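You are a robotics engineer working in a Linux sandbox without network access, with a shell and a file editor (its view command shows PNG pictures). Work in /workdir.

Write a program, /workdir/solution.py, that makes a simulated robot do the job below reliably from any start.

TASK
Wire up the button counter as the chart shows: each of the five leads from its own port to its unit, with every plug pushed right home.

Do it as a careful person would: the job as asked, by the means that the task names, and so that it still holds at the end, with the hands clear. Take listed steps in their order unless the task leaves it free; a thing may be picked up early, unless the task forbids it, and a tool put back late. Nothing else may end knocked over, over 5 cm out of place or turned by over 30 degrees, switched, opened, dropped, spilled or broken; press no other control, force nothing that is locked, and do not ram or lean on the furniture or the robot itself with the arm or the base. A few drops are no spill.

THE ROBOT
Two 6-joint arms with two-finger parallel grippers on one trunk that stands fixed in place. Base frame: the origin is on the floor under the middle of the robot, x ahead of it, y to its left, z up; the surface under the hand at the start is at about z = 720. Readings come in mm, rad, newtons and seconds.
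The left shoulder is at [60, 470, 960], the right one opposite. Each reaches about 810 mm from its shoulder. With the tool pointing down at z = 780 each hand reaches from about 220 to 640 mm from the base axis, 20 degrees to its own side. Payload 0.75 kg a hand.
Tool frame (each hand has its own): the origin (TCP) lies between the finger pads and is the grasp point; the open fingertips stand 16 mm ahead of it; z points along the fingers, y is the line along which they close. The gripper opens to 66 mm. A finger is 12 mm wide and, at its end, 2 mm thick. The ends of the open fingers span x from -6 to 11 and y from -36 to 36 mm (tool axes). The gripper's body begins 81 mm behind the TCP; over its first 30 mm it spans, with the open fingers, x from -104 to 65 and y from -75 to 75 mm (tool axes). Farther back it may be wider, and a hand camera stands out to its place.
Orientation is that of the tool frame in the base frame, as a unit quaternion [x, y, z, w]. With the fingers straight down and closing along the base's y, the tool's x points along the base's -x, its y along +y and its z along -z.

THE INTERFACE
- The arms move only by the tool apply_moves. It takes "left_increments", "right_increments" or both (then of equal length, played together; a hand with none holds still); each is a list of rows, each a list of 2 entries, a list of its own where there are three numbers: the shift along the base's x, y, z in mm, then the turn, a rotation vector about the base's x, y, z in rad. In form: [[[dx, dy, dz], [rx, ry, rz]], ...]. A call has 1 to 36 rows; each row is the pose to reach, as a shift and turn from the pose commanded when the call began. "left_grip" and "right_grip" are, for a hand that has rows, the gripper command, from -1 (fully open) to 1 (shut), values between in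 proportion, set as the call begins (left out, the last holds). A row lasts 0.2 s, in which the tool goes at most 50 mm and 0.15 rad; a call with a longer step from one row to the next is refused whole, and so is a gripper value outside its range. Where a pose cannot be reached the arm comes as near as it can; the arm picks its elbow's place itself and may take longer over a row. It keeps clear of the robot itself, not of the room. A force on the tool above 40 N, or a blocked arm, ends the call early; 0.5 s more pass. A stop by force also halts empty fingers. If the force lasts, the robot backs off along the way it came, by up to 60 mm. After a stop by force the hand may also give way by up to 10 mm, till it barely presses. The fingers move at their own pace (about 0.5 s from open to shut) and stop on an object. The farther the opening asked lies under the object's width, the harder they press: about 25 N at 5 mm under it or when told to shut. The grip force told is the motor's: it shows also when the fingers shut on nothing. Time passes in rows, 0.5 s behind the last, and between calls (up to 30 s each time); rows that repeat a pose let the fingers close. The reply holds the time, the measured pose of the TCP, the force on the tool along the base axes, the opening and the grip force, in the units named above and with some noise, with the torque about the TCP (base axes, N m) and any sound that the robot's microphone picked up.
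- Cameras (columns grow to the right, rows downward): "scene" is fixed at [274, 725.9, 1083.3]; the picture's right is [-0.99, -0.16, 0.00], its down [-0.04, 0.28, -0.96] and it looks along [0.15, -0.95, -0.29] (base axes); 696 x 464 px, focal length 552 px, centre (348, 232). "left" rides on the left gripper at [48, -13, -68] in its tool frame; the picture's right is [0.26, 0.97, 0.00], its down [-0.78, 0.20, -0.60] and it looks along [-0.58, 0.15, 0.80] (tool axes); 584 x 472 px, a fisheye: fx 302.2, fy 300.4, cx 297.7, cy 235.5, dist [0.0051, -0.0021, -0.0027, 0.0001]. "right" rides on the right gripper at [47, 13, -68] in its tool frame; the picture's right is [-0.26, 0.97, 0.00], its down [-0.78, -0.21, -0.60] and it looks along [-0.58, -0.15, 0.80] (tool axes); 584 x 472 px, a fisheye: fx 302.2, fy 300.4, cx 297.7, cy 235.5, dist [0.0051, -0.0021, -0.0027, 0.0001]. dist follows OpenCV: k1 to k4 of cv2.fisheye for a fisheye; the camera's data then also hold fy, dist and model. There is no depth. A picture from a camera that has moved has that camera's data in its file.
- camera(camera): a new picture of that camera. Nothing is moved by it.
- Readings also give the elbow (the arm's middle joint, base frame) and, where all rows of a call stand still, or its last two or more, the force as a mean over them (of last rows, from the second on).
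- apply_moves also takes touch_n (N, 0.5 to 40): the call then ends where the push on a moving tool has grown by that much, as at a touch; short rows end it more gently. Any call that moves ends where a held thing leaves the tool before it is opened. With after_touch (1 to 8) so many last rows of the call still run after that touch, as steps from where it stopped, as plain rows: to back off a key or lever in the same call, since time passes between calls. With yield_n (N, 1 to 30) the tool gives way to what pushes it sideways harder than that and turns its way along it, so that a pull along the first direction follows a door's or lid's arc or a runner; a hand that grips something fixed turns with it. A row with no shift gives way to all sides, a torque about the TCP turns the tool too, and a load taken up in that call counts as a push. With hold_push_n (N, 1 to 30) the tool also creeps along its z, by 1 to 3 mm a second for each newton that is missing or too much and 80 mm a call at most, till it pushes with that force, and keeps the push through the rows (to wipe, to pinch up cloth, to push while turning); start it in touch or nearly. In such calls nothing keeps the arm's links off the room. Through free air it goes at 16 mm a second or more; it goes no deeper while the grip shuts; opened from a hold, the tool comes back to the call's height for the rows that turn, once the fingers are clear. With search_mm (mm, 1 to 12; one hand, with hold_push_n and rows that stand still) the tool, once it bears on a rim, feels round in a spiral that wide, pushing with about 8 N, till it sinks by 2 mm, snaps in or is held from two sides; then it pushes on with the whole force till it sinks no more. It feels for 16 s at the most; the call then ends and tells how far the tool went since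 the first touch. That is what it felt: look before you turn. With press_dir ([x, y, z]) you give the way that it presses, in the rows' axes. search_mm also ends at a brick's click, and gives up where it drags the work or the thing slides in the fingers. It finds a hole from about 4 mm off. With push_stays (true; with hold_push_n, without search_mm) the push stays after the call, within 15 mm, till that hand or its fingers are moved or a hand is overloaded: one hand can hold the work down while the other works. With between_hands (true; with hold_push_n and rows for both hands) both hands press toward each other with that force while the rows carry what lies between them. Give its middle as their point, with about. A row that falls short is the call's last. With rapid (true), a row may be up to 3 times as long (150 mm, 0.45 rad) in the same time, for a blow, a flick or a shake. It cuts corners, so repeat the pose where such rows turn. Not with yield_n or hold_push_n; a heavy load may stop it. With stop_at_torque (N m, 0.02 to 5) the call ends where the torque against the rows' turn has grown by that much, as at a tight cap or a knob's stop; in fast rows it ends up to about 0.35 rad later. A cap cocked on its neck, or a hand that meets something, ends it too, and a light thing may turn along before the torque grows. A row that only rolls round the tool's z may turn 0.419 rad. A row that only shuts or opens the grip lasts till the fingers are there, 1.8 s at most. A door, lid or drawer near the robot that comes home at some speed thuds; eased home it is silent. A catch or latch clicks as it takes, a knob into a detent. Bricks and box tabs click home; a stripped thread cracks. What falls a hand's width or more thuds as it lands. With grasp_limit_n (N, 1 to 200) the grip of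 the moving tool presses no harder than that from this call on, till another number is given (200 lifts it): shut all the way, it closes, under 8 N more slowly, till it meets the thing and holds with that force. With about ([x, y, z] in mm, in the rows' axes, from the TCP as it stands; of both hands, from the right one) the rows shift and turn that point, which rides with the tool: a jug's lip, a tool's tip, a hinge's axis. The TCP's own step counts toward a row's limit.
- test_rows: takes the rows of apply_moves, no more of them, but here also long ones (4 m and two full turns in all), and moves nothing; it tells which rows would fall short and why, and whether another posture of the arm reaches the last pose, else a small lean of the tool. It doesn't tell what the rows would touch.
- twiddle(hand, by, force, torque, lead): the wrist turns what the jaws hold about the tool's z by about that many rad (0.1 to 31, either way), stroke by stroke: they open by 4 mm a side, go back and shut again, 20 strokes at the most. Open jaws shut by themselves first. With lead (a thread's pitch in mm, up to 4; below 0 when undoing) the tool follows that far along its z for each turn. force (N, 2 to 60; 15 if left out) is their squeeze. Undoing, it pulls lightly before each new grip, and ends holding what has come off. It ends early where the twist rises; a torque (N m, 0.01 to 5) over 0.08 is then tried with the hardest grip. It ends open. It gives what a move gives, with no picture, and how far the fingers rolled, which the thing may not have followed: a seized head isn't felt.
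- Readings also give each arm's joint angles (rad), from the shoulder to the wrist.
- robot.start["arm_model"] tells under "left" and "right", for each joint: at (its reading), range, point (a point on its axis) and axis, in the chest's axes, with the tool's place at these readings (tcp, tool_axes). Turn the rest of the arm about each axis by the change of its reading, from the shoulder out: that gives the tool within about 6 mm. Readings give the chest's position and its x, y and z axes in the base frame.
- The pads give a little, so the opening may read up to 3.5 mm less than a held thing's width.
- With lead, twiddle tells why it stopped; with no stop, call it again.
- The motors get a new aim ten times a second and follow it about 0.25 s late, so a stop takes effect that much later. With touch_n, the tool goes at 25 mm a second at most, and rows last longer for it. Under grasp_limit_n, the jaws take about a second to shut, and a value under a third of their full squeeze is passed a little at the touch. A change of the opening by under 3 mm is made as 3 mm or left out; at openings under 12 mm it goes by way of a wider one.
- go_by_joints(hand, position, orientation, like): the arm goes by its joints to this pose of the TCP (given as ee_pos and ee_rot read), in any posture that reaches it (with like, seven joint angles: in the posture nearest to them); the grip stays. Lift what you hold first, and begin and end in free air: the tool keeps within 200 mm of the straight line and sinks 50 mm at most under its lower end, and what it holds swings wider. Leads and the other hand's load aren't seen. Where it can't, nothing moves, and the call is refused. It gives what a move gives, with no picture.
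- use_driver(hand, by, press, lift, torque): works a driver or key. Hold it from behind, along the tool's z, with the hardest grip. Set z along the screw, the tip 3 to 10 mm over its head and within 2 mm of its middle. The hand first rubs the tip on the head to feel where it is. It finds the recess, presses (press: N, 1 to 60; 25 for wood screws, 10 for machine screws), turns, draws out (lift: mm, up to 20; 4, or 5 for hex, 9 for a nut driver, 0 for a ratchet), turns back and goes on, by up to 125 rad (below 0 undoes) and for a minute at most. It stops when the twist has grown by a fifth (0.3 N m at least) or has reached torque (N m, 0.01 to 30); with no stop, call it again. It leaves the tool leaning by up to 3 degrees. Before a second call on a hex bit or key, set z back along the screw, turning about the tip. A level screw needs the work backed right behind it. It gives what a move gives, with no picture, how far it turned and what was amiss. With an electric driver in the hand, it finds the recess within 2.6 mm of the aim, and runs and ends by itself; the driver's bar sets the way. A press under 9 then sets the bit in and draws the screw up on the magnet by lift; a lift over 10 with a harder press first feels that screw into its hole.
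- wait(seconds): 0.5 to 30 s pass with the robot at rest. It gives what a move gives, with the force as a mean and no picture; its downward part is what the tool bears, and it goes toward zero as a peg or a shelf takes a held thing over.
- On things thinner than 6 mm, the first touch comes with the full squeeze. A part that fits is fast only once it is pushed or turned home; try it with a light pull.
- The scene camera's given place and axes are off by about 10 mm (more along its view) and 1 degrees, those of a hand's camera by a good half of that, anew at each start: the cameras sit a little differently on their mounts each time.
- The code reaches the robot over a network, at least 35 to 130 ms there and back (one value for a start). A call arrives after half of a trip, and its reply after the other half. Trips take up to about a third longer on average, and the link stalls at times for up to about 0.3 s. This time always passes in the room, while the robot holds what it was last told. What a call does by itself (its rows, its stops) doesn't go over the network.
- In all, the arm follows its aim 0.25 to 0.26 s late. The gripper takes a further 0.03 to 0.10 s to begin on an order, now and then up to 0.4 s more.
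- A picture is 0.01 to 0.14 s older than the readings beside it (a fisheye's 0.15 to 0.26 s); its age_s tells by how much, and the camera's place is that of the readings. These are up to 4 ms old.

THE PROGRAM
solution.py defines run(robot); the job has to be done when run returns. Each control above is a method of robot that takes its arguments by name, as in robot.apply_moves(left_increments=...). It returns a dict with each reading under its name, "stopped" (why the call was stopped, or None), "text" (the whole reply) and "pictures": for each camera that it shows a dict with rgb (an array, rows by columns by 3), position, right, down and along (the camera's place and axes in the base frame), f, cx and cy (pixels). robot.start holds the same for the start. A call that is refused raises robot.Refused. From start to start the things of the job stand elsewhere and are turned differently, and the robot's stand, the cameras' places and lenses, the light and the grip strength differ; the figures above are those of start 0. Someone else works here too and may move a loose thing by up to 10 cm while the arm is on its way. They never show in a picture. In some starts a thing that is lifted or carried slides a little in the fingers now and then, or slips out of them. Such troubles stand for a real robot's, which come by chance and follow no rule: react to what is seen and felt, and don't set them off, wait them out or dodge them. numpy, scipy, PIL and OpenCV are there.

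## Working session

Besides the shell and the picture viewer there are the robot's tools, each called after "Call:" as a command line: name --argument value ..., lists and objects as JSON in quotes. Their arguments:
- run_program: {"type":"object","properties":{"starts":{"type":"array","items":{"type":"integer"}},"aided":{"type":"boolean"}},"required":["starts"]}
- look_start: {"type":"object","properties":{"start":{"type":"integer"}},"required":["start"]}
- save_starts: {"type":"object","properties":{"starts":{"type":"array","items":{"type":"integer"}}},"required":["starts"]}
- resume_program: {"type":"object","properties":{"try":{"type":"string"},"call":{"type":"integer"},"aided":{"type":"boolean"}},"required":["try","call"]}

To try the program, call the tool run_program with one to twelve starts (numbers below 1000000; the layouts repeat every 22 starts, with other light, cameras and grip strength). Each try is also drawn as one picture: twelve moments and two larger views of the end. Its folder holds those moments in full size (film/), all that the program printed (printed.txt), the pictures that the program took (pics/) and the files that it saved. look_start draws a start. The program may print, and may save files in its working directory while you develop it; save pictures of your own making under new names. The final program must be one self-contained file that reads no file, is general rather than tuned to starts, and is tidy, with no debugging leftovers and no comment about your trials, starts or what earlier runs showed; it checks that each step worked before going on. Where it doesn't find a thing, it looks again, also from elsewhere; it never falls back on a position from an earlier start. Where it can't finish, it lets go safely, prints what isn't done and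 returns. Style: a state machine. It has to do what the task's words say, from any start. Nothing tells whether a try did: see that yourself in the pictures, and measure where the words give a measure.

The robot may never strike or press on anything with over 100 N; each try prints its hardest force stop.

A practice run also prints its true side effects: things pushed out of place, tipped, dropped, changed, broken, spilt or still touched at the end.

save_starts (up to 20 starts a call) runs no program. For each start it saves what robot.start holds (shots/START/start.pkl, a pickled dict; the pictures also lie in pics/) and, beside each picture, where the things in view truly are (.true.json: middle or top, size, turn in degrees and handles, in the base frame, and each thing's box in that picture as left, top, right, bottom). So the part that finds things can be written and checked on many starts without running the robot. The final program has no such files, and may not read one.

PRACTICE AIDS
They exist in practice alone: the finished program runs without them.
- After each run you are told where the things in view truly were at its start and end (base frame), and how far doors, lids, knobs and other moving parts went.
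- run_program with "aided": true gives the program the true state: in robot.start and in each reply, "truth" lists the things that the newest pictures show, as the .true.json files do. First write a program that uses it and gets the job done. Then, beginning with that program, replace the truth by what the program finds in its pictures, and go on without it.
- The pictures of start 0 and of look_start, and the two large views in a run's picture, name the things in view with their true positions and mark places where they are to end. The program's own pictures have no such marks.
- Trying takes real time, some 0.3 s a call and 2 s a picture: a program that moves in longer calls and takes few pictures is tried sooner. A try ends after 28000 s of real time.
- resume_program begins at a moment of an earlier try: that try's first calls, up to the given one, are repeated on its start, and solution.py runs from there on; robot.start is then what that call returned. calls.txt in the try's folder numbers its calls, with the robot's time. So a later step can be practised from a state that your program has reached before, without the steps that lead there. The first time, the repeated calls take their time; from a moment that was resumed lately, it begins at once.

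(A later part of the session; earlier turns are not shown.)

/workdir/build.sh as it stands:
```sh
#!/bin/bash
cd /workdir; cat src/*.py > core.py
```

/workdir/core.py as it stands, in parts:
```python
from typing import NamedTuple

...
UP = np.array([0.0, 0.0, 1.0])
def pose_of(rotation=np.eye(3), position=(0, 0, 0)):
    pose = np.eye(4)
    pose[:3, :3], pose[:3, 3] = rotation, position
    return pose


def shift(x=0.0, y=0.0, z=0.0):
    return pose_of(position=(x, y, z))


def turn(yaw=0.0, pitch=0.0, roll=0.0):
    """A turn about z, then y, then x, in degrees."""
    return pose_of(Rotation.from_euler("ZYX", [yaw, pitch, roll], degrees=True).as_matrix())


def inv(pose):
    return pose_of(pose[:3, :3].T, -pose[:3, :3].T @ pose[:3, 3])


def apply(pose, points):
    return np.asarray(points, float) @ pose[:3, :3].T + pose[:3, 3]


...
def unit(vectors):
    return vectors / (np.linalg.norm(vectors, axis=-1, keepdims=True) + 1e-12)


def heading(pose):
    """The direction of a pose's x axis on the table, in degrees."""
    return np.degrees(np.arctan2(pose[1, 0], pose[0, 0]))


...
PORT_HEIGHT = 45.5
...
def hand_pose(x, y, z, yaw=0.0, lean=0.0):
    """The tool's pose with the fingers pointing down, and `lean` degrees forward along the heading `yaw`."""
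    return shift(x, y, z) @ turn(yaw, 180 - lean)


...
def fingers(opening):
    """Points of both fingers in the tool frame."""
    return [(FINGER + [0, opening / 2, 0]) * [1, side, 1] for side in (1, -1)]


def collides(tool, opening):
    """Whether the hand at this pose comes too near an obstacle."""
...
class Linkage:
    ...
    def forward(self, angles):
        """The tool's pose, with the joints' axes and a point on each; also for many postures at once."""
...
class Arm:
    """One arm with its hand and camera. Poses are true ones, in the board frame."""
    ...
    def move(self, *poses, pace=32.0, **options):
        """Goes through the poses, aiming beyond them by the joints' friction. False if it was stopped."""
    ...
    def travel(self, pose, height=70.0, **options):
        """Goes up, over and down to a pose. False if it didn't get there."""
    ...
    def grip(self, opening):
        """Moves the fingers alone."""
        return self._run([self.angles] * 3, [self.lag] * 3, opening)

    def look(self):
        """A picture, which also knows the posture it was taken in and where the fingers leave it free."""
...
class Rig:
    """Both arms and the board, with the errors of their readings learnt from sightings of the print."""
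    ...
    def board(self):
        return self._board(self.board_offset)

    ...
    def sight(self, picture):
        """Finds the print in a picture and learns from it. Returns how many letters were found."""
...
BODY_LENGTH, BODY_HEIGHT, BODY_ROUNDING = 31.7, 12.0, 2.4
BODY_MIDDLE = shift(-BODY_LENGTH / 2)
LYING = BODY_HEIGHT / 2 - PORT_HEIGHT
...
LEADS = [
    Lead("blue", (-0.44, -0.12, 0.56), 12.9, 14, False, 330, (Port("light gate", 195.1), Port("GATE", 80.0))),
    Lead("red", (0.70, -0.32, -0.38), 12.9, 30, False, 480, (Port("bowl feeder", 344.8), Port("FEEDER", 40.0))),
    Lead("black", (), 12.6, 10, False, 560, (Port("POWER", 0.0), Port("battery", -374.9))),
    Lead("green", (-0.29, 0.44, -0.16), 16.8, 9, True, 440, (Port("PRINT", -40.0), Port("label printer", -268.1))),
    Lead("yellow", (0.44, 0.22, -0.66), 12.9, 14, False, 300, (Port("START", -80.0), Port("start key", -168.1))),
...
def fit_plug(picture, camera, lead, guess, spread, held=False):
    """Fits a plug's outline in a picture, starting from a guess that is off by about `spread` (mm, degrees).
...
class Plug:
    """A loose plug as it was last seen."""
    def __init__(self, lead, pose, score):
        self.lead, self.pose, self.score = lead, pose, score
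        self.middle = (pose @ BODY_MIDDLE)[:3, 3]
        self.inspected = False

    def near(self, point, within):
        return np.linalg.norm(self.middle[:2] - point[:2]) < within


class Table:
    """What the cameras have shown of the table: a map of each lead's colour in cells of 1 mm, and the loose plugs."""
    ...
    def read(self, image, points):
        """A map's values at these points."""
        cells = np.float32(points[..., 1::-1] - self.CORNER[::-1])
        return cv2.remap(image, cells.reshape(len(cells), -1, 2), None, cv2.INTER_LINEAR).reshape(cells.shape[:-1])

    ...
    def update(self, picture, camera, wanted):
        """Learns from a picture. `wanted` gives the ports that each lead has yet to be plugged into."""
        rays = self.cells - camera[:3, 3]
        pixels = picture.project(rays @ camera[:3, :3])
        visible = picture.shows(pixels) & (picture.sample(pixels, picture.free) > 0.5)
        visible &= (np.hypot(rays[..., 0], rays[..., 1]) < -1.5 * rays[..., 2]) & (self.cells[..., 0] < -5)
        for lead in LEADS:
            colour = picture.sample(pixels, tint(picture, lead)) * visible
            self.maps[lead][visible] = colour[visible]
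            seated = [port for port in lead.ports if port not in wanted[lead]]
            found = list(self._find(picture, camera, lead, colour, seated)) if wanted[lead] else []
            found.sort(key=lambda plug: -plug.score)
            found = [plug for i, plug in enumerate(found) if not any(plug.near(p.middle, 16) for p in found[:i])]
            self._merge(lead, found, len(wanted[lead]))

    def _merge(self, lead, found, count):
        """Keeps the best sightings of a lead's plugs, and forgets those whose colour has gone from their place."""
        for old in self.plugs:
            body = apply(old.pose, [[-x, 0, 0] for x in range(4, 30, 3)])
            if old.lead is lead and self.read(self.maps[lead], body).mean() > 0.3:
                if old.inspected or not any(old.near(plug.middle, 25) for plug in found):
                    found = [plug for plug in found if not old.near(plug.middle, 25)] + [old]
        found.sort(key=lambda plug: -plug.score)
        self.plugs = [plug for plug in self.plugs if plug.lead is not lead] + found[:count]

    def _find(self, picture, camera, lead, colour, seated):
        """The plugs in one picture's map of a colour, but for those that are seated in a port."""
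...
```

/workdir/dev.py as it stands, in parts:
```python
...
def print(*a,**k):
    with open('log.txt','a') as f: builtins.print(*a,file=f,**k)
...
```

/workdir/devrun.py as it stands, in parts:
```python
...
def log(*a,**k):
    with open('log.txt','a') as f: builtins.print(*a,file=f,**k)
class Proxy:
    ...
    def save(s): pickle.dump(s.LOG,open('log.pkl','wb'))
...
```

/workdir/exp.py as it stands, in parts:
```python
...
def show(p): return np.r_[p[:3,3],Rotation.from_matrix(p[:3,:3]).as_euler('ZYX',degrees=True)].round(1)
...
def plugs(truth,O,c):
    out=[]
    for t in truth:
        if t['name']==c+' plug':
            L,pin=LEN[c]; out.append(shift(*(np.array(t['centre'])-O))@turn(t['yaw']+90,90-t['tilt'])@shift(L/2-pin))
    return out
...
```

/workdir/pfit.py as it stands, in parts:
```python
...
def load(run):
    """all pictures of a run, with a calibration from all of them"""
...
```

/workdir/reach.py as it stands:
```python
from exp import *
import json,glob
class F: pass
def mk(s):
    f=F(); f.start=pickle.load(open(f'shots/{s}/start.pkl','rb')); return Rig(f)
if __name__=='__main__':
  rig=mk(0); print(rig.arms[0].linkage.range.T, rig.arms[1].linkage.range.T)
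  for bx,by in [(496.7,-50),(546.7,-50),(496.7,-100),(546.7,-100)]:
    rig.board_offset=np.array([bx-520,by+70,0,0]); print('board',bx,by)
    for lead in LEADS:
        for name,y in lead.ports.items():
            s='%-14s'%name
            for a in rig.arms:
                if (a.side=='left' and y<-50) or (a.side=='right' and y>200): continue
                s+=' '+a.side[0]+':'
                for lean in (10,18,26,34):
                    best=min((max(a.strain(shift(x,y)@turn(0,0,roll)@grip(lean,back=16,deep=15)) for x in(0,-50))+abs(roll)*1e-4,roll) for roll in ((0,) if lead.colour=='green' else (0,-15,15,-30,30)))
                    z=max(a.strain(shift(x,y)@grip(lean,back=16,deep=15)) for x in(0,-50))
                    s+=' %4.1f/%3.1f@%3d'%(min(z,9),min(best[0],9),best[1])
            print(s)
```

```bash
cd /workdir && python3 - <<'E'
s=open('src/d_plugs.py').read()
s=s.replace("found = list(self._find(picture, camera, lead, colour, seated)) if wanted[lead] else []\n            found.sort(key=lambda plug: -plug.score)\n",
"found = self._find(picture, camera, lead, colour, seated) if wanted[lead] else []\n            found = [plug for plug in sorted(found, key=lambda plug: -plug.score) if self._whole(plug, visible)]\n")
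s=s.replace('''    def _merge(self''','''    def _whole(self, plug, visible):
        """Whether both ends of a plug are in view, or its pin's end lies against the board."""
        ends = apply(plug.pose, [[10, 0, 0], [-BODY_LENGTH - 10, 0, 0]])
        return np.all((self.read(np.float32(visible), ends) > 0.5) | [ends[0, 0] > -7, False])

    def _merge(self''')
open('src/d_plugs.py','w').write(s)
s=open('src/a_geometry.py').read()
s=s.replace("from typing import NamedTuple","from itertools import product\nfrom typing import NamedTuple")
open('src/a_geometry.py','w').write(s)
E
cat > src/e_plan.py <<'E'


# ---------------------------------------------------------------- choosing what to take, and how

class Grasp(NamedTuple):
    """A way to take a lying plug: how far behind its front, how the hand is turned (degrees), and
    how far the fingertips stay above the table. A high grasp passes over cables that lie beside the plug."""

    back: float
    lean: float
    roll: float
    flip: float
    clear: float

    @property
    def firm(self):
        """Whether a plug that is held this way can be pushed into a port."""
        return 10 < self.back < 21 and abs(self.roll) < 20 and not self.flip and self.clear < 2

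    @property
    def cost(self):
        return (abs(self.back - 15) / 14 + abs(self.lean - 20) / 50 + (self.roll / 18) ** 2 + self.flip / 180
                + self.clear / 10 + (self.clear > 2) * (self.lean + 2 * abs(self.roll)) / 30)

    def opening(self, lead):
        return lead.width + (7 if self.roll else 10)

    def tool(self, plug):
        lead, lying = plug.lead, shift(*plug.middle[:2], plug.height) @ turn(heading(plug.pose)) @ inv(BODY_MIDDLE)
        pose = shift(-self.back) @ turn(self.flip, 0, self.roll) @ turn(0, 180 - self.lean)
        lowest = apply(pose, np.vstack(fingers(self.opening(lead))))[:, 2].min()
        return lying @ pose @ shift(z=(self.clear - BODY_HEIGHT / 2 - lowest) / pose[2, 2])


GRASPS = [Grasp(*choice) for choice in product(
    (15, 11, 20, 5, 26, 38, 50), (4, 11, 18, 26, 34), (0, -10, 10, -18, 18, -28, 28), (0, 180), (0.7, 5.2))
    if choice[4] < 2 or choice[0] < BODY_LENGTH]


class Plan(NamedTuple):
    """A plug to take. Without a port, it is only to be laid down somewhere handier."""

    plug: Plug
    arm: Arm
    grasp: Grasp
    port: Port


def at_port(port, x=0.0, y=0.0, z=0.0, roll=0.0):
    """A plug's pose that is so far from home in a port."""
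    return shift(x, port.y + y, z) @ turn(0, 0, roll)


def showing(lead, port, roll):
    """Where a plug is held in front of its port to be measured, with the bare table behind it."""
    return at_port(port, -lead.pin - 95, 0, 28, roll)


def best_roll(arm, lead, port, hold):
    """The handiest roll about the pin for putting in a plug that has the pose `hold` in the tool, with its cost."""
    options = [(np.inf, 0)]
    for roll in (0,) if lead.keyed else (0, -15, 15, -30, 30):
        tools = [pose @ inv(hold) for pose in (at_port(port, roll=roll), showing(lead, port, roll))]
        strain = max(arm.strain(tools[0]), arm.strain(tools[1]) - 0.3)
        if strain < 1 and not collides(tools[0], lead.width):
            options.append((1.5 * strain ** 2 + abs(roll) / 60, roll))
    return min(options)


class Planner:
    """Weighs the ways to take each loose plug: those near the board and clear of other cables come first."""

    MOVING_COST = 3.0

    def __init__(self, arms, table, wanted):
        self.arms, self.table, self.wanted = arms, table, wanted
        self.setbacks, self.port_costs = [], {}

    def _port_cost(self, arm, lead, port, lean):
        if (arm, port, lean) not in self.port_costs:
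            hold = inv(shift(-15) @ turn(0, 180 - lean) @ shift(z=-15))
            self.port_costs[arm, port, lean] = best_roll(arm, lead, port, hold)[0]
        return self.port_costs[arm, port, lean]

    def _clutter(self, plug):
        """Along a plug, from 15 mm before its front: other cables beside it, over it, and its own colour."""
        x, y = np.meshgrid(np.arange(15, -70, -1.0), np.arange(-18, 19.0), indexing="ij")
        points = apply(plug.pose, np.dstack([x, y, 0 * x]))
        others = self.table.read(self.table.others(plug.lead), points) * (points[..., 0] < -11)
        others = np.clip(2 * cv2.blur(others, (3, 3)) - 0.8, 0, 1)
        across, own = np.abs(y[0]), self.table.read(self.table.maps[plug.lead], points)
        over = others[:, across < 3].max(1)
        return others[:, across < plug.lead.width / 2 + 7].max(1), over, own[:, across < 5].max(1)

    def _options(self, plug, busy):
        """The plans for one plug, with their costs short of what the arm's reach adds."""
        lead, (beside, over, own) = plug.lead, self._clutter(plug)
        partners = [other for other in self.table.plugs if other.lead is lead and other is not plug]
        setbacks = [grasp for old, grasp in self.setbacks if old.lead is lead and old.near(plug.middle, 20)]
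        order = -plug.middle[0] / 120 + 0.15 * sum(old.lead is lead for old, _ in self.setbacks)
        for grasp in GRASPS:
            zone = slice(max(0, 15 + grasp.back - 9), 15 + grasp.back + 11)
            clutter = beside[zone].mean() * (1 if grasp.clear < 2 else 0.25) + 2 * over[zone].mean()
            cost = order + grasp.cost + 4 * clutter + 3 * (grasp.back > BODY_LENGTH) * (1 - own[zone].mean())
            cost += sum(0.4 + (old.back == grasp.back) + 0.5 * (old.clear == grasp.clear) for old in setbacks)
            for arm in self.arms:
                switch = 0.3 * (arm is not busy)
                yield cost + switch + self.MOVING_COST, Plan(plug, arm, grasp, None)
                if not grasp.firm or clutter > 0.15 or not plug.flat:
                    continue
                for port in self.wanted[lead]:
                    crossed = any((other.middle[1] > plug.middle[1]) == (port is lead.ports[0]) for other in partners)
                    extra = 2.0 * crossed + abs(plug.middle[1] - port.y) / 600
                    yield cost + switch + extra + self._port_cost(arm, lead, port, grasp.lean), Plan(plug, arm, grasp, port)

    @staticmethod
    def _reach_cost(arm, tool, opening):
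        above = tool @ shift(z=-90)
        strain = arm.strain(tool)
        if strain > 1 or collides(tool, opening) or collides(above, 50) or arm.strain(above) > 1.3:
            return np.inf
        return strain ** 2

    def choose(self, busy):
        """The cheapest plan, or None. `busy` is the arm that is at work already."""
        options = [option for plug in self.table.plugs for option in self._options(plug, busy) if option[0] < np.inf]
        best, least = None, np.inf
        for cost, plan in sorted(options, key=lambda option: option[0] - 0.5 * option[1].plug.inspected):
            cost -= 0.5 * plan.plug.inspected
            if cost >= least:
                break
            cost += self._reach_cost(plan.arm, plan.grasp.tool(plan.plug), plan.grasp.opening(plan.plug.lead))
            if cost < least:
                best, least = plan, cost
        return best

    def place(self, plan, hold):
        """A clear place for a held plug from which it can be taken to a port, or None."""
        lead, table = plan.plug.lead, self.table
        room = cv2.distanceTransform(np.uint8(cv2.blur(table.others(lead), (3, 3)) < 0.4), cv2.DIST_L2, 3)
        anchors = [port for port in lead.ports if port not in self.wanted[lead]]
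        tried = [old.middle for old, _ in self.setbacks if old.lead is lead] + [plan.plug.middle]
        options = []
        for x, y, yaw in product(range(-240, -79, 20), range(-440, 321, 20), range(-90, 91, 30)):
            pose = shift(x, y, LYING) @ turn(yaw) @ inv(BODY_MIDDLE)
            axis = apply(pose, [[along, 0, 0] for along in range(10, -51, -10)])
            if any(np.hypot(axis[-1, 0] + 50, axis[-1, 1] - port.y) > lead.length - 110 for port in anchors):
                continue
            swing = abs(heading(inv(plan.plug.pose) @ pose))
            cost = max(0, 35 - table.read(room, axis).min()) / 6 + swing / 120 + abs(x + 130) / 200
            cost += np.hypot(*([x, y] - plan.plug.middle[:2])) / 400
            cost += min(abs(y - port.y) for port in self.wanted[lead]) / 400
            options.append((cost + sum(np.hypot(*([x, y] - old[:2])) < 30 for old in tried), pose))
        best, least = None, np.inf
        for cost, pose in sorted(options, key=lambda option: option[0]):
            if cost >= least:
                break
            cost += self._reach_cost(plan.arm, pose @ inv(hold), 40)
            if cost < least:
                cost += self._next_cost(Plug(lead, pose, 0))
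            if cost < least:
                best, least = pose, cost
        return best

    def _next_cost(self, plug):
        """How handy a lying plug is to put into a port."""
        costs = [5.0]
        for arm, port, lean in product(self.arms, self.wanted[plug.lead], (11, 26)):
            cost = self._port_cost(arm, plug.lead, port, lean)
            if cost < min(costs):
                costs.append(cost + 2 * arm.strain(Grasp(15, lean, 0, 0, 0.7).tool(plug)) ** 2)
        return min(costs)
E
python3 - <<'E'
s=open('/workdir/src/d_plugs.py').read()
s=s.replace('''        self.inspected = False
''','''        self.height = LYING if self.middle[2] < LYING + 2.5 else self.middle[2] - 0.5
        self.flat = self.height == LYING and abs(pose[2, 0]) < 0.09
        self.inspected = False
''')
open('/workdir/src/d_plugs.py','w').write(s)
E
cat > src/f_job.py <<'E'


# ---------------------------------------------------------------- the job

# Poses of the hands (x, y, z, yaw, lean): for learning the arms' errors from the print, and for overlooking the table.
TOURS = {
    "right": [(-110, -40, 60, 0, 42), (-90, -60, 40, 75, 25), (-90, -150, 60, 5, 35),
              (-80, -40, 40, -45, 25), (-70, -10, 25, 10, 35), (-70, -270, 60, -10, 25)],
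    "left": [(-110, 130, 60, -15, 42), (-90, 110, 40, -65, 25), (-80, 200, 70, -5, 38),
             (-80, 160, 40, 25, 30), (-70, 100, 25, -10, 38), (-70, 300, 60, -10, 35)],
}
OVERLOOKS = [(x, y, 210, 0, lean) for y in (-330, -60, 230) for x, lean in ((-150, 10), (-240, 0))]

# Where a pin is aimed, try after try, in steps of what its socket forgives.
AIMS = [(0, 0), (0, 0), (0, 1), (0, -1), (1, 0), (-1, 0), (0.7, 1.7), (-0.7, -1.7), (-0.7, 1.7), (0.7, -1.7)]
FEELING_FORCES, PUSHING_FORCES = (4, 8, 9), (13, 17, 21, 25, 29, 33, 35, 35)


class Job:
    """The state machine. Each state is a method that returns the next one."""

    MOST_GRASPS, MOST_STEPS, MOST_BLIND_SURVEYS = 60, 1200, 5

    def __init__(self, robot):
        self.rig, self.table = Rig(robot), Table()
        self.wanted = {lead: list(lead.ports) for lead in LEADS}
        self.planner = Planner(self.rig.arms, self.table, self.wanted)
        self.arm, self.plan, self.hold, self.roll = self.rig.arms[1], None, None, 0
        self.focus, self.seatings = np.array([-150, -60]), {}
        self.grasps = self.blind_surveys = self.misses = 0

    def run(self):
        state = self.calibrate
        for _ in range(self.MOST_STEPS):
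            try:
                state = state()
            except self.rig.robot.Refused as refusal:
                print("A call was refused:", refusal)
                state = self.recover
            if state is None:
                break
        self.finish()

    # -- helpers

    def park(self):
        self.arm.travel(hand_pose(-220, 70 + 400 * self.arm.sign, 170, 0, 5), opening=66)

    def use(self, arm):
        """One arm works at a time, while the other waits at its own side."""
        if arm is not self.arm:
            self.park()
            self.arm = arm
        return arm

    def look_at_table(self):
        picture = self.arm.look()
        self.table.update(picture, self.arm.camera(picture), self.wanted)
        return picture

    def holding(self):
        return self.arm.width > 2.5

    def forget(self, lead):
        """A lead has been moved: its plugs have to be found again, and the others looked at before they are taken."""
        self.table.plugs = [plug for plug in self.table.plugs if plug.lead is not lead]
        for plug in self.table.plugs:
            plug.inspected = False

    def let_go(self):
        """Opens the fingers a little and draws them off along their length."""
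        self.arm.grip(max(self.arm.width, self.plan.plug.lead.width) + 10)
        self.arm.move(self.arm.pose @ shift(z=-60))

    def setback(self):
        self.planner.setbacks.append((self.plan.plug, self.plan.grasp))

    def depth(self):
        """How far the held plug's pin is in the port."""
        return apply(self.arm.pose @ self.hold, [self.plan.plug.lead.pin, 0, 0])[0]

    def tool_at(self, depth, aside):
        """The tool's pose with the pin so deep in the port, and so far (y, z) aside of its middle."""
        return at_port(self.plan.port, depth - self.plan.plug.lead.pin, *aside, self.roll) @ inv(self.hold)

    def aside(self):
        return apply(self.arm.pose @ self.hold, [self.plan.plug.lead.pin, 0, 0])[1:] - [self.plan.port.y, 0]

    def press(self, force, aside):
        """Pushes the held plug on. True if it was heard to snap home."""
        self.arm.press(self.tool_at(max(self.depth(), 0) + 1, aside), [0, self.plan.port.y, 0], force, self.slack)
        return bool(self.arm.reply.get("heard")) and self.depth() > self.plan.plug.lead.pin - 5

    def gap(self, picture, lead, port, roll):
        """How far a plug stands out of a port in a picture, or None if none is seen there."""
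        camera = picture.arm.camera(picture)
        fits = [fit_plug(picture, camera, lead, at_port(port, -x, roll=roll), [3, 1, 0.7, 5, 2, 2])
                for x in range(0, lead.pin, 5)]
        pose, share = max(fits, key=lambda fit: fit[1])
        return -pose[0, 3] if share > 0.4 else None

    # -- states

    def calibrate(self):
        """Each hand looks at the units' print from several sides, and again from elsewhere if it sees too little."""
        for arm in self.rig.arms:
            self.use(arm)
            for offset in (shift(), shift(-25, -20 * arm.sign, 15), shift(-10, 30 * arm.sign, 30)):
                if len(arm.sightings) < 5:
                    for view in TOURS[arm.side]:
                        arm.travel(offset @ hand_pose(*view), height=0, opening=66)
                        self.rig.sight(arm.look())
            if len(arm.sightings) < 5:
                print("The counter and its units were not found.")
                return None
        self.focus = np.array([-150, 230])
        return self.survey

    def survey(self):
        """Overlooks the table till all loose plugs are known. Each fruitless survey looks from other places."""
        offset = shift(0, 45 * (-1) ** self.blind_surveys, -60) if self.blind_surveys else shift()
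        yaw = 25 * ((self.blind_surveys + 1) // 2) * (-1) ** self.blind_surveys
        for x, y, z, _, lean in sorted(OVERLOOKS, key=lambda view: np.hypot(*(view[:2] - self.focus))):
            if len(self.table.plugs) == sum(map(len, self.wanted.values())):
                break
            self.use(self.rig.arms[int(y > 100)]).travel(offset @ hand_pose(x, y, z, yaw, lean), opening=66)
            self.look_at_table()
        return self.choose

    def choose(self):
        if not any(self.wanted.values()):
            return self.check
        if self.grasps >= self.MOST_GRASPS or self.blind_surveys >= self.MOST_BLIND_SURVEYS:
            return None
        self.plan = self.planner.choose(self.arm)
        if self.plan is None:
            self.blind_surveys += 1
            self.table.plugs = []
            return self.survey
        return self.grasp if self.plan.plug.inspected else self.inspect

    def inspect(self):
        """Looks at the chosen plug from above: is it still there, and what lies around it?"""
        plug, arm, grasp, _ = self.plan
        self.table.plugs.remove(plug)
        self.focus = plug.middle[:2]
        if self.use(arm).travel(grasp.tool(plug) @ shift(z=-90), opening=50):
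            self.rig.sight(self.look_at_table())
        for seen in self.table.plugs:
            if seen.lead is plug.lead and seen.near(plug.middle, 25):
                seen.inspected = True
                return self.choose
        self.setback()
        return self.survey

    def grasp(self):
        """Comes down on the plug, with a last look on the way, and checks what the fingers have got."""
        plug, arm, grasp, port = self.plan
        lead, tool = plug.lead, grasp.tool(plug)
        self.grasps += 1
        self.focus, plug.inspected = plug.middle[:2], False
        self.use(arm).travel(tool @ shift(z=-90), opening=grasp.opening(lead))
        arm.move(tool @ shift(z=-35))
        picture = arm.look()
        pose, share = fit_plug(picture, arm.camera(picture), lead, plug.pose, [2, 2, 1.5, 6, 3, 4])
        if share < 0.35:
            self.setback()
            arm.move(tool @ shift(z=-90))
            return self.choose
        plug = Plug(lead, pose, plug.score)
        tool = grasp.tool(plug)
        arm.move(tool @ shift(z=-22))
        arm.move(tool @ shift(z=-10))
        arm.move(tool)
        above = arm.pose[2, 3] - tool[2, 3]
        if above < 7:
            arm.grip(0)
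        widths = (lead.width - 2.2, lead.width + 0.8) if grasp.back < BODY_LENGTH else (2.5, 10)
        if not widths[0] < arm.width < widths[1]:
            self.setback()
            self.let_go()
            return self.choose
        lying = shift(*plug.middle[:2], plug.height) @ turn(heading(pose)) @ inv(BODY_MIDDLE)
        self.hold = self.square(inv(arm.pose) @ lying, grasp)
        self.plan = Plan(plug, arm, grasp, port if above < 3 else None)
        self.forget(lead)
        backward = -pose[:3, 0] * [1, 1, 0]
        arm.move(shift(z=8) @ tool, shift(*(30 * backward + 25 * UP)) @ tool, shift(*(40 * backward + 90 * UP)) @ tool)
        self.misses = 0
        return self.present if self.plan.port else self.set_down

    @staticmethod
    def square(hold, grasp):
        """A plug's pose in the tool once the pads have centred it and turned it flat against them."""
        middle, side = (hold @ BODY_MIDDLE)[:3, 3] * [1, 0, 1], np.array([0, -1 if grasp.flip else 1, 0])
        along = unit(hold[:3, 0] * [1, 0, 1])
        return pose_of(np.array([along, side, np.cross(along, side)]).T, middle) @ inv(BODY_MIDDLE)

    def present(self):
        """Holds the plug in front of its port and measures how it sits in the fingers."""
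        plug, arm, _, port = self.plan
        lead = plug.lead
        cost, self.roll = best_roll(arm, lead, port, self.hold)
        if cost == np.inf or self.misses == len(AIMS):
            return self.set_down
        arm.travel(showing(lead, port, self.roll) @ inv(self.hold), height=0 if self.misses else 60)
        if not self.holding():
            return self.recover
        picture = arm.look()
        hold, share = fit_plug(picture, arm.seat, lead, self.hold, [0.7, 1.2, 0.7, 1, 3, 1], held=True)
        if np.linalg.norm((inv(self.hold @ BODY_MIDDLE) @ hold @ BODY_MIDDLE)[[0, 2], 3]) > 1.5:
            hold, share = fit_plug(picture, arm.seat, lead, hold, [2, 1, 2, 1, 6, 1], held=True)
        pads = apply(inv(hold), [3, 0, 14])
        if share < 0.3 or not -26 < pads[0] < -10 or pads[2] > 4:
            return self.set_down
        self.hold = hold
        return self.enter

    def enter(self):
        """Brings the pin up to the socket and feels with a light push whether it goes in."""
        arm, lead = self.arm, self.plan.plug.lead
        forgiven = 1.2 if lead.keyed else 2.0
        aim = np.array(AIMS[self.misses]) * forgiven
        target = aim.astype(float)
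        arm.move(self.tool_at(-45, target + [0, 5]), self.tool_at(-24, target))
        self.rig.sight(arm.look())
        for again in range(4):
            if again:
                arm.move(self.tool_at(-24, target))
            arm.move(self.tool_at(-13, target))
            arm.move(self.tool_at(-3, target))
            miss = self.aside() - aim
            if np.linalg.norm(miss) < forgiven / 2 or not self.holding():
                break
            target -= 0.7 * miss
        if not self.holding():
            return self.recover
        self.slack = arm.lag.clip(-arm.PLAY, arm.PLAY)
        for force in FEELING_FORCES:
            if self.press(force, aim):
                return self.release
            if self.depth() > 4.5:
                return self.push
        self.press(0, self.aside())
        arm.move(shift(-20) @ arm.pose)
        self.misses += 1
        return self.present

    def push(self):
        """Pushes harder, step by step, till the plug snaps home."""
        aside = self.aside()
        for force in PUSHING_FORCES:
            if self.press(force, aside) or not self.holding() or self.depth() > self.plan.plug.lead.pin + 4:
                break
        return self.release

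    def release(self):
        """Eases off, lets go and looks whether the plug is home."""
        plug, arm, _, port = self.plan
        lead, snapped = plug.lead, bool(arm.reply.get("heard"))
        arm.press(arm.pose, [0, port.y, 0], 0, np.zeros(6))
        self.seatings[port] = self.plan, self.hold, self.roll
        self.let_go()
        arm.move(shift(-5, 0, 5) @ arm.pose, opening=50)
        picture = arm.look()
        self.rig.sight(picture)
        gap = self.gap(picture, lead, port, self.roll)
        self.focus = np.array([-150, np.mean([other.y for other in lead.ports])])
        if snapped or gap is not None and gap < 1:
            self.wanted[lead].remove(port)
            self.blind_surveys = 0
            return self.survey
        self.setback()
        return self.survey if gap is None else lambda: self.reseat(port, gap)

    def reseat(self, port, gap):
        """Takes hold of a plug that stands out of its port, to push it again."""
        self.plan, hold, self.roll = self.seatings[port]
        plug, arm, _, _ = self.plan
        self.grasps += 1
        if self.grasps >= self.MOST_GRASPS:
            return None
        lean = np.degrees(np.arcsin(hold[2, 0]))
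        self.hold = inv(shift(-17) @ turn(0, 180 - lean) @ shift(z=-13))
        tool = self.tool_at(plug.lead.pin - gap, (0, 0))
        self.use(arm).travel(tool @ shift(z=-50), opening=plug.lead.width + 12)
        arm.move(tool @ shift(z=-12))
        arm.move(tool)
        arm.grip(0)
        self.slack = np.zeros(6)
        return self.push if self.holding() else self.recover

    def set_down(self):
        """Lays the held plug on a clear part of the table, to be taken anew."""
        plug, arm, _, _ = self.plan
        if not self.holding():
            return self.recover
        place = self.planner.place(self.plan, self.hold)
        place = plug.pose if place is None else place
        tool = place @ inv(self.hold)
        tool = shift(z=max(1, 1 - PORT_HEIGHT - apply(tool, np.vstack(fingers(30)))[:, 2].min())) @ tool
        arm.travel(shift(z=25) @ tool, height=40)
        arm.move(tool)
        self.setback()
        self.let_go()
        arm.move(tool @ shift(z=-90), opening=50)
        self.look_at_table()
        self.focus = place[:2, 3]
        return self.survey

    def recover(self):
        """After a plug was lost from the fingers: gets clear and seeks it."""
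        self.focus = self.arm.pose[:2, 3]
        self.arm.grip(max(self.arm.width + 8, 26))
        self.arm.move(shift(z=max(0, 70 - self.arm.pose[2, 3])) @ self.arm.pose)
        if self.plan:
            self.setback()
            self.forget(self.plan.plug.lead)
        return self.survey

    def check(self):
        """Looks at every port once more: a plug may have been pulled since it went in."""
        for port, (plan, hold, roll) in sorted(self.seatings.items(), key=lambda item: item[0].y):
            lead, gaps = plan.plug.lead, []
            for offset in (shift(-5, 0, 5), shift(10, 0, 25)):
                view = offset @ at_port(port, roll=roll) @ inv(hold) @ shift(z=-60)
                self.use(plan.arm).travel(view, height=40, opening=50)
                gaps.append(self.gap(self.arm.look(), lead, port, roll))
                if gaps[-1] is not None and gaps[-1] < 2:
                    break
            else:
                self.wanted[lead].append(port)
                self.focus = np.array([-100, port.y])
                return self.survey if gaps[-1] is None else lambda: self.reseat(port, gaps[-1])
        return None

    def finish(self):
        if self.plan and 2.5 < self.arm.width < self.plan.plug.lead.width + 1:
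            self.set_down()
        self.park()
        missing = [f"{lead.colour} lead at {port.name}" for lead in LEADS for port in self.wanted[lead]]
        print("Not plugged in: " + ", ".join(missing) if missing else "All five leads are plugged in.")


def run(robot):
    Job(robot).run()
E
cat > devsol.py <<'E'
"""development wrapper: runs core.Job with logging against the truth (when aided)"""
import sys; sys.path.insert(0,'/workdir')
import core
from exp import *
from core import *
def run(robot,Base=Job):
    r=Proxy(robot); t0=time.process_time()
    class J(Base):
        def O(s):
            b=s.rig.board[:3,3]; return np.array([496.7+50*round((b[0]-497)/50),50*round(b[1]/50),765.5])
        def true(s,lead,P):
            T=plugs(r.truth,s.O(),lead.colour)
            return min(T,key=lambda Q:np.linalg.norm((Q@BODY_MIDDLE)[:3,3]-(P@BODY_MIDDLE)[:3,3])) if T else shift(999)
        def err(s,lead,P):
            T=s.true(lead,P); d=show(inv(T)@P); return np.r_[apply(P,[lead.pin,0,0])-apply(T,[lead.pin,0,0]),d[3:5]].round(1)
        def held(s): return s.err(s.plan.plug.lead,s.arm.pose@s.hold)
        def press(s,force,aside):
            d0,a0=s.depth(),s.aside(); out=super().press(force,aside)
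            log('      F',force,'from %.1f'%d0,a0.round(1),'to %.1f'%s.depth(),s.aside().round(1),'err',s.held(),s.arm.force,s.arm.reply.get('heard') or '',(s.arm.reply['stopped'] or '')[30:60]); return out
        def gap(s,*a):
            g=super().gap(*a); log('      gap',a[2].name,g if g is None else round(g,1),show(s.true(a[1],at_port(a[2])))); return g
    def wrap(name):
        f=getattr(Base,name)
        def g(s,*a):
            n=r.n; out=f(s,*a); p=s.plan; x=''
            if name=='calibrate': x=(s.rig.board[:3,3],[len(a.sightings) for a in s.rig.arms],np.median(s.rig.misfit).round(2))
            if name=='survey': x=' '.join('%s(%d,%d,%d)%s'%(g.lead.colour[:3],*g.middle[:2],heading(g.pose),'' if not r.truth or np.abs(s.err(g.lead,g.pose)).max()<8 else '!') for g in s.table.plugs)
            if name=='choose' and p and any(s.wanted.values()): x=(p.plug.lead.colour,show(p.plug.pose).tolist(),'%.2f'%p.plug.score,p.arm.side,tuple(p.grasp),p.port and p.port.name,s.err(p.plug.lead,p.plug.pose).tolist())
            if name in('grasp','present') and s.hold is not None: x='w %.1f held err %s roll %d pads %s'%(s.arm.width,s.held(),s.roll,apply(inv(s.hold),[3,0,14]).round(1))
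            log('%4d %-8s'%(n,name),'->',getattr(out,'__name__',None),x); return out
        g.__name__=name; setattr(J,name,g)
    for name in 'calibrate survey choose inspect grasp present enter push release reseat set_down recover check'.split(): wrap(name)
    j=J(r); run0=Arm._run
    def _run(a,path,lags,*x,**k):
        ok=run0(a,path,lags,*x,**k); miss=np.linalg.norm((a.linkage.forward(path[-1])[0]-a.linkage.forward(a.angles)[0])[:3,3])
        if not ok or miss>6 or a.reply.get('heard') or np.linalg.norm(a.force)>25: log('      call',r.n,'miss %.1f'%miss,show(a.pose)[:3],a.force,a.reply.get('heard') or '',a.reply['stopped'] or '')
        return ok
    Arm._run=_run
    try: j.run()
    except Exception: log(traceback.format_exc())
    Arm._run=run0
    log('END calls',r.n,'cpu %.0f'%(time.process_time()-t0),'grasps',j.grasps,'missing',[p.name for l in LEADS for p in j.wanted[l]]); r.save()
E
./build.sh; printf 'import sys; sys.path.insert(0,"/workdir")\nfrom devsol import run\n' > solution.py
cat > tplan.py <<'E'
from reach import *
import time
for s in map(int,sys.argv[1:]) if len(__import__('sys').argv)>1 else []:
    pass
E
cat > tplan.py <<'E'
import sys,json,glob,time
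from reach import *
for s in map(int,sys.argv[1:]):
    rig=mk(s); t=json.load(open(glob.glob(f'shots/{s}/**/*scene*.true.json',recursive=True)[0])); t=t if isinstance(t,list) else t['things']
    O=np.array([546.7 if max(x['centre'][0] for x in t)>480 else 496.7,-50,765.5]); rig.board_offset=np.r_[O[:2]-[520,-70],0,0]
    tb=Table(); W={l:list(l.ports) for l in LEADS}; pl=Planner(rig.arms,tb,W)
    for l in LEADS:
        for P in plugs(t,O,l.colour):
            tb.plugs=[Plug(l,P,2)]; t0=time.time(); p=pl.choose(rig.arms[0]); t1=time.time()
            x=''
            if p and not p.port: x=show(pl.place(p,inv(p.grasp.tool(p.plug))@P))[:4]
            print(s,l.colour,show(P)[:4],p and (p.arm.side,tuple(p.grasp),p.port and p.port.name),x,'%.1f %.1f'%(t1-t0,time.time()-t1))
E
python3 tplan.py 17 0
```

```text
17 blue [-116.7  274.   -39.5   90. ] ('left', (15, 18, 0, 0, 0.7), 'light gate')  0.1 0.0
17 blue [-116.7 -126.   -39.5  -90. ] ('right', (15, 26, 0, 0, 0.7), 'GATE')  0.0 0.0
17 red [-177.4  251.   -39.5   87. ] ('left', (15, 18, 0, 0, 0.7), 'bowl feeder')  0.1 0.0
17 red [-206.  -309.   -39.5  -93. ] ('right', (15, 18, 0, 0, 0.7), 'FEEDER')  0.0 0.0
17 black [-274.5  293.   -39.5   93. ] ('left', (15, 18, 10, 0, 0.7), 'POWER')  0.1 0.0
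17 black [-240.9 -345.   -39.5  -87. ] ('right', (15, 18, 0, 0, 0.7), 'battery')  0.0 0.0
17 green [-131.    72.5  -39.5   91. ] ('right', (15, 18, 0, 0, 0.7), 'PRINT')  0.0 0.0
17 green [-124.4 -447.5  -39.5  -89. ] ('right', (15, 11, 0, 0, 0.7), 'label printer')  0.0 0.0
17 yellow [-33.2 154.9 -39.5  84. ] ('right', (15, 34, -18, 0, 0.7), 'START')  0.2 0.0
17 yellow [ -75.2 -222.9  -39.5  -96. ] ('right', (15, 11, 0, 0, 0.7), 'start key')  0.0 0.0
0 blue [-188.7  165.6  -39.5  142. ] ('left', (15, 18, -10, 0, 0.7), 'light gate')  0.1 0.0
0 blue [ -39.9 -191.8  -34.3  -99. ] ('right', (15, 11, 18, 0, 0.7), None) [-132.1    6.3  -39.5  -60. ] 0.1 0.5
0 red [-145.5  270.   -39.5   88. ] ('left', (15, 18, 0, 0, 0.7), 'bowl feeder')  0.1 0.0
0 red [-229.3 -283.   -37.5  -96. ] ('right', (15, 26, 0, 0, 0.7), 'FEEDER')  0.0 0.0
0 black [-255.1  144.9  -39.5   95. ] ('right', (15, 26, 0, 0, 0.7), 'POWER')  0.1 0.0
0 black [-202.3 -491.9  -39.5  -85. ] ('right', (15, 18, 0, 0, 0.7), 'battery')  0.0 0.0
0 green [-86.2  73.9 -39.5  74. ] ('right', (15, 34, 0, 0, 0.7), 'PRINT')  0.0 0.0
0 green [ -96.  -442.4  -39.5  -84. ] ('right', (15, 18, 0, 0, 0.7), 'label printer')  0.0 0.0
0 yellow [-32.7 -47.  -39.5  86. ] ('right', (15, 18, -18, 0, 0.7), 'START')  0.2 0.0
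0 yellow [ -57.7 -426.   -39.5  -94. ] ('right', (15, 11, 0, 0, 0.7), 'start key')  0.0 0.0
```

Call:
run_program --starts '[17]' --aided true

```text
start 17: the program ran to its end; ended at 1703 s after 1144 calls; force stops 3, the hardest at 42 N; side effects: none; picture: runs/016_start17/film.png
truly, at the start (base frame, mm): blue lead middle [380.0, 24.0, 722.0]; blue plug middle [380.0, 210.0, 726.0], turned 0.0 degrees; blue plug middle [380.0, -162.0, 726.0], turned 180.0 degrees; red lead middle [305.0, -79.0, 722.0]; red plug middle [319.0, 195.0, 726.0], turned -3.0 degrees; red plug middle [291.0, -353.0, 726.0], turned 177.0 degrees; black lead middle [239.0, -76.0, 722.0]; black plug middle [223.0, 227.0, 726.0], turned 3.0 degrees; black plug middle [255.0, -379.0, 726.0], turned -177.0 degrees; green lead middle [369.0, -238.0, 722.0]; green plug middle [366.0, 6.0, 726.0], turned 1.0 degrees; green plug middle [372.0, -481.0, 726.0], turned -179.0 degrees; yellow lead middle [443.0, -84.0, 722.0]; yellow plug middle [462.0, 91.0, 726.0], turned -6.0 degrees; yellow plug middle [423.0, -259.0, 726.0], turned 174.0 degrees
truly, at the end (base frame, mm): blue lead middle [394.0, 64.0, 743.0]; blue plug middle [483.0, 145.0, 766.0], turned -90.0 degrees; blue plug middle [481.0, 30.0, 766.0], turned -89.0 degrees; red lead middle [370.0, 127.0, 742.0]; red plug middle [491.0, 295.0, 766.0], turned -90.0 degrees; red plug middle [490.0, -10.0, 766.0], turned -90.0 degrees; black lead middle [239.0, -76.0, 722.0]; black plug middle [223.0, 227.0, 726.0], turned 3.0 degrees; black plug middle [255.0, -379.0, 726.0], turned -177.0 degrees; green lead middle [370.0, -193.0, 744.0]; green plug middle [480.0, -90.0, 767.0], turned -90.0 degrees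; green plug middle [480.0, -318.0, 766.0], turned -90.0 degrees; yellow lead middle [415.0, -96.0, 739.0]; yellow plug middle [349.0, 45.0, 729.0], turned -177.0 degrees; yellow plug middle [483.0, -218.0, 766.0], turned 93.0 degrees; new sieve middle [337.0, 440.0, 733.0], turned -90.0 degrees
Not plugged in: black lead at POWER, black lead at battery, yellow lead at START
```

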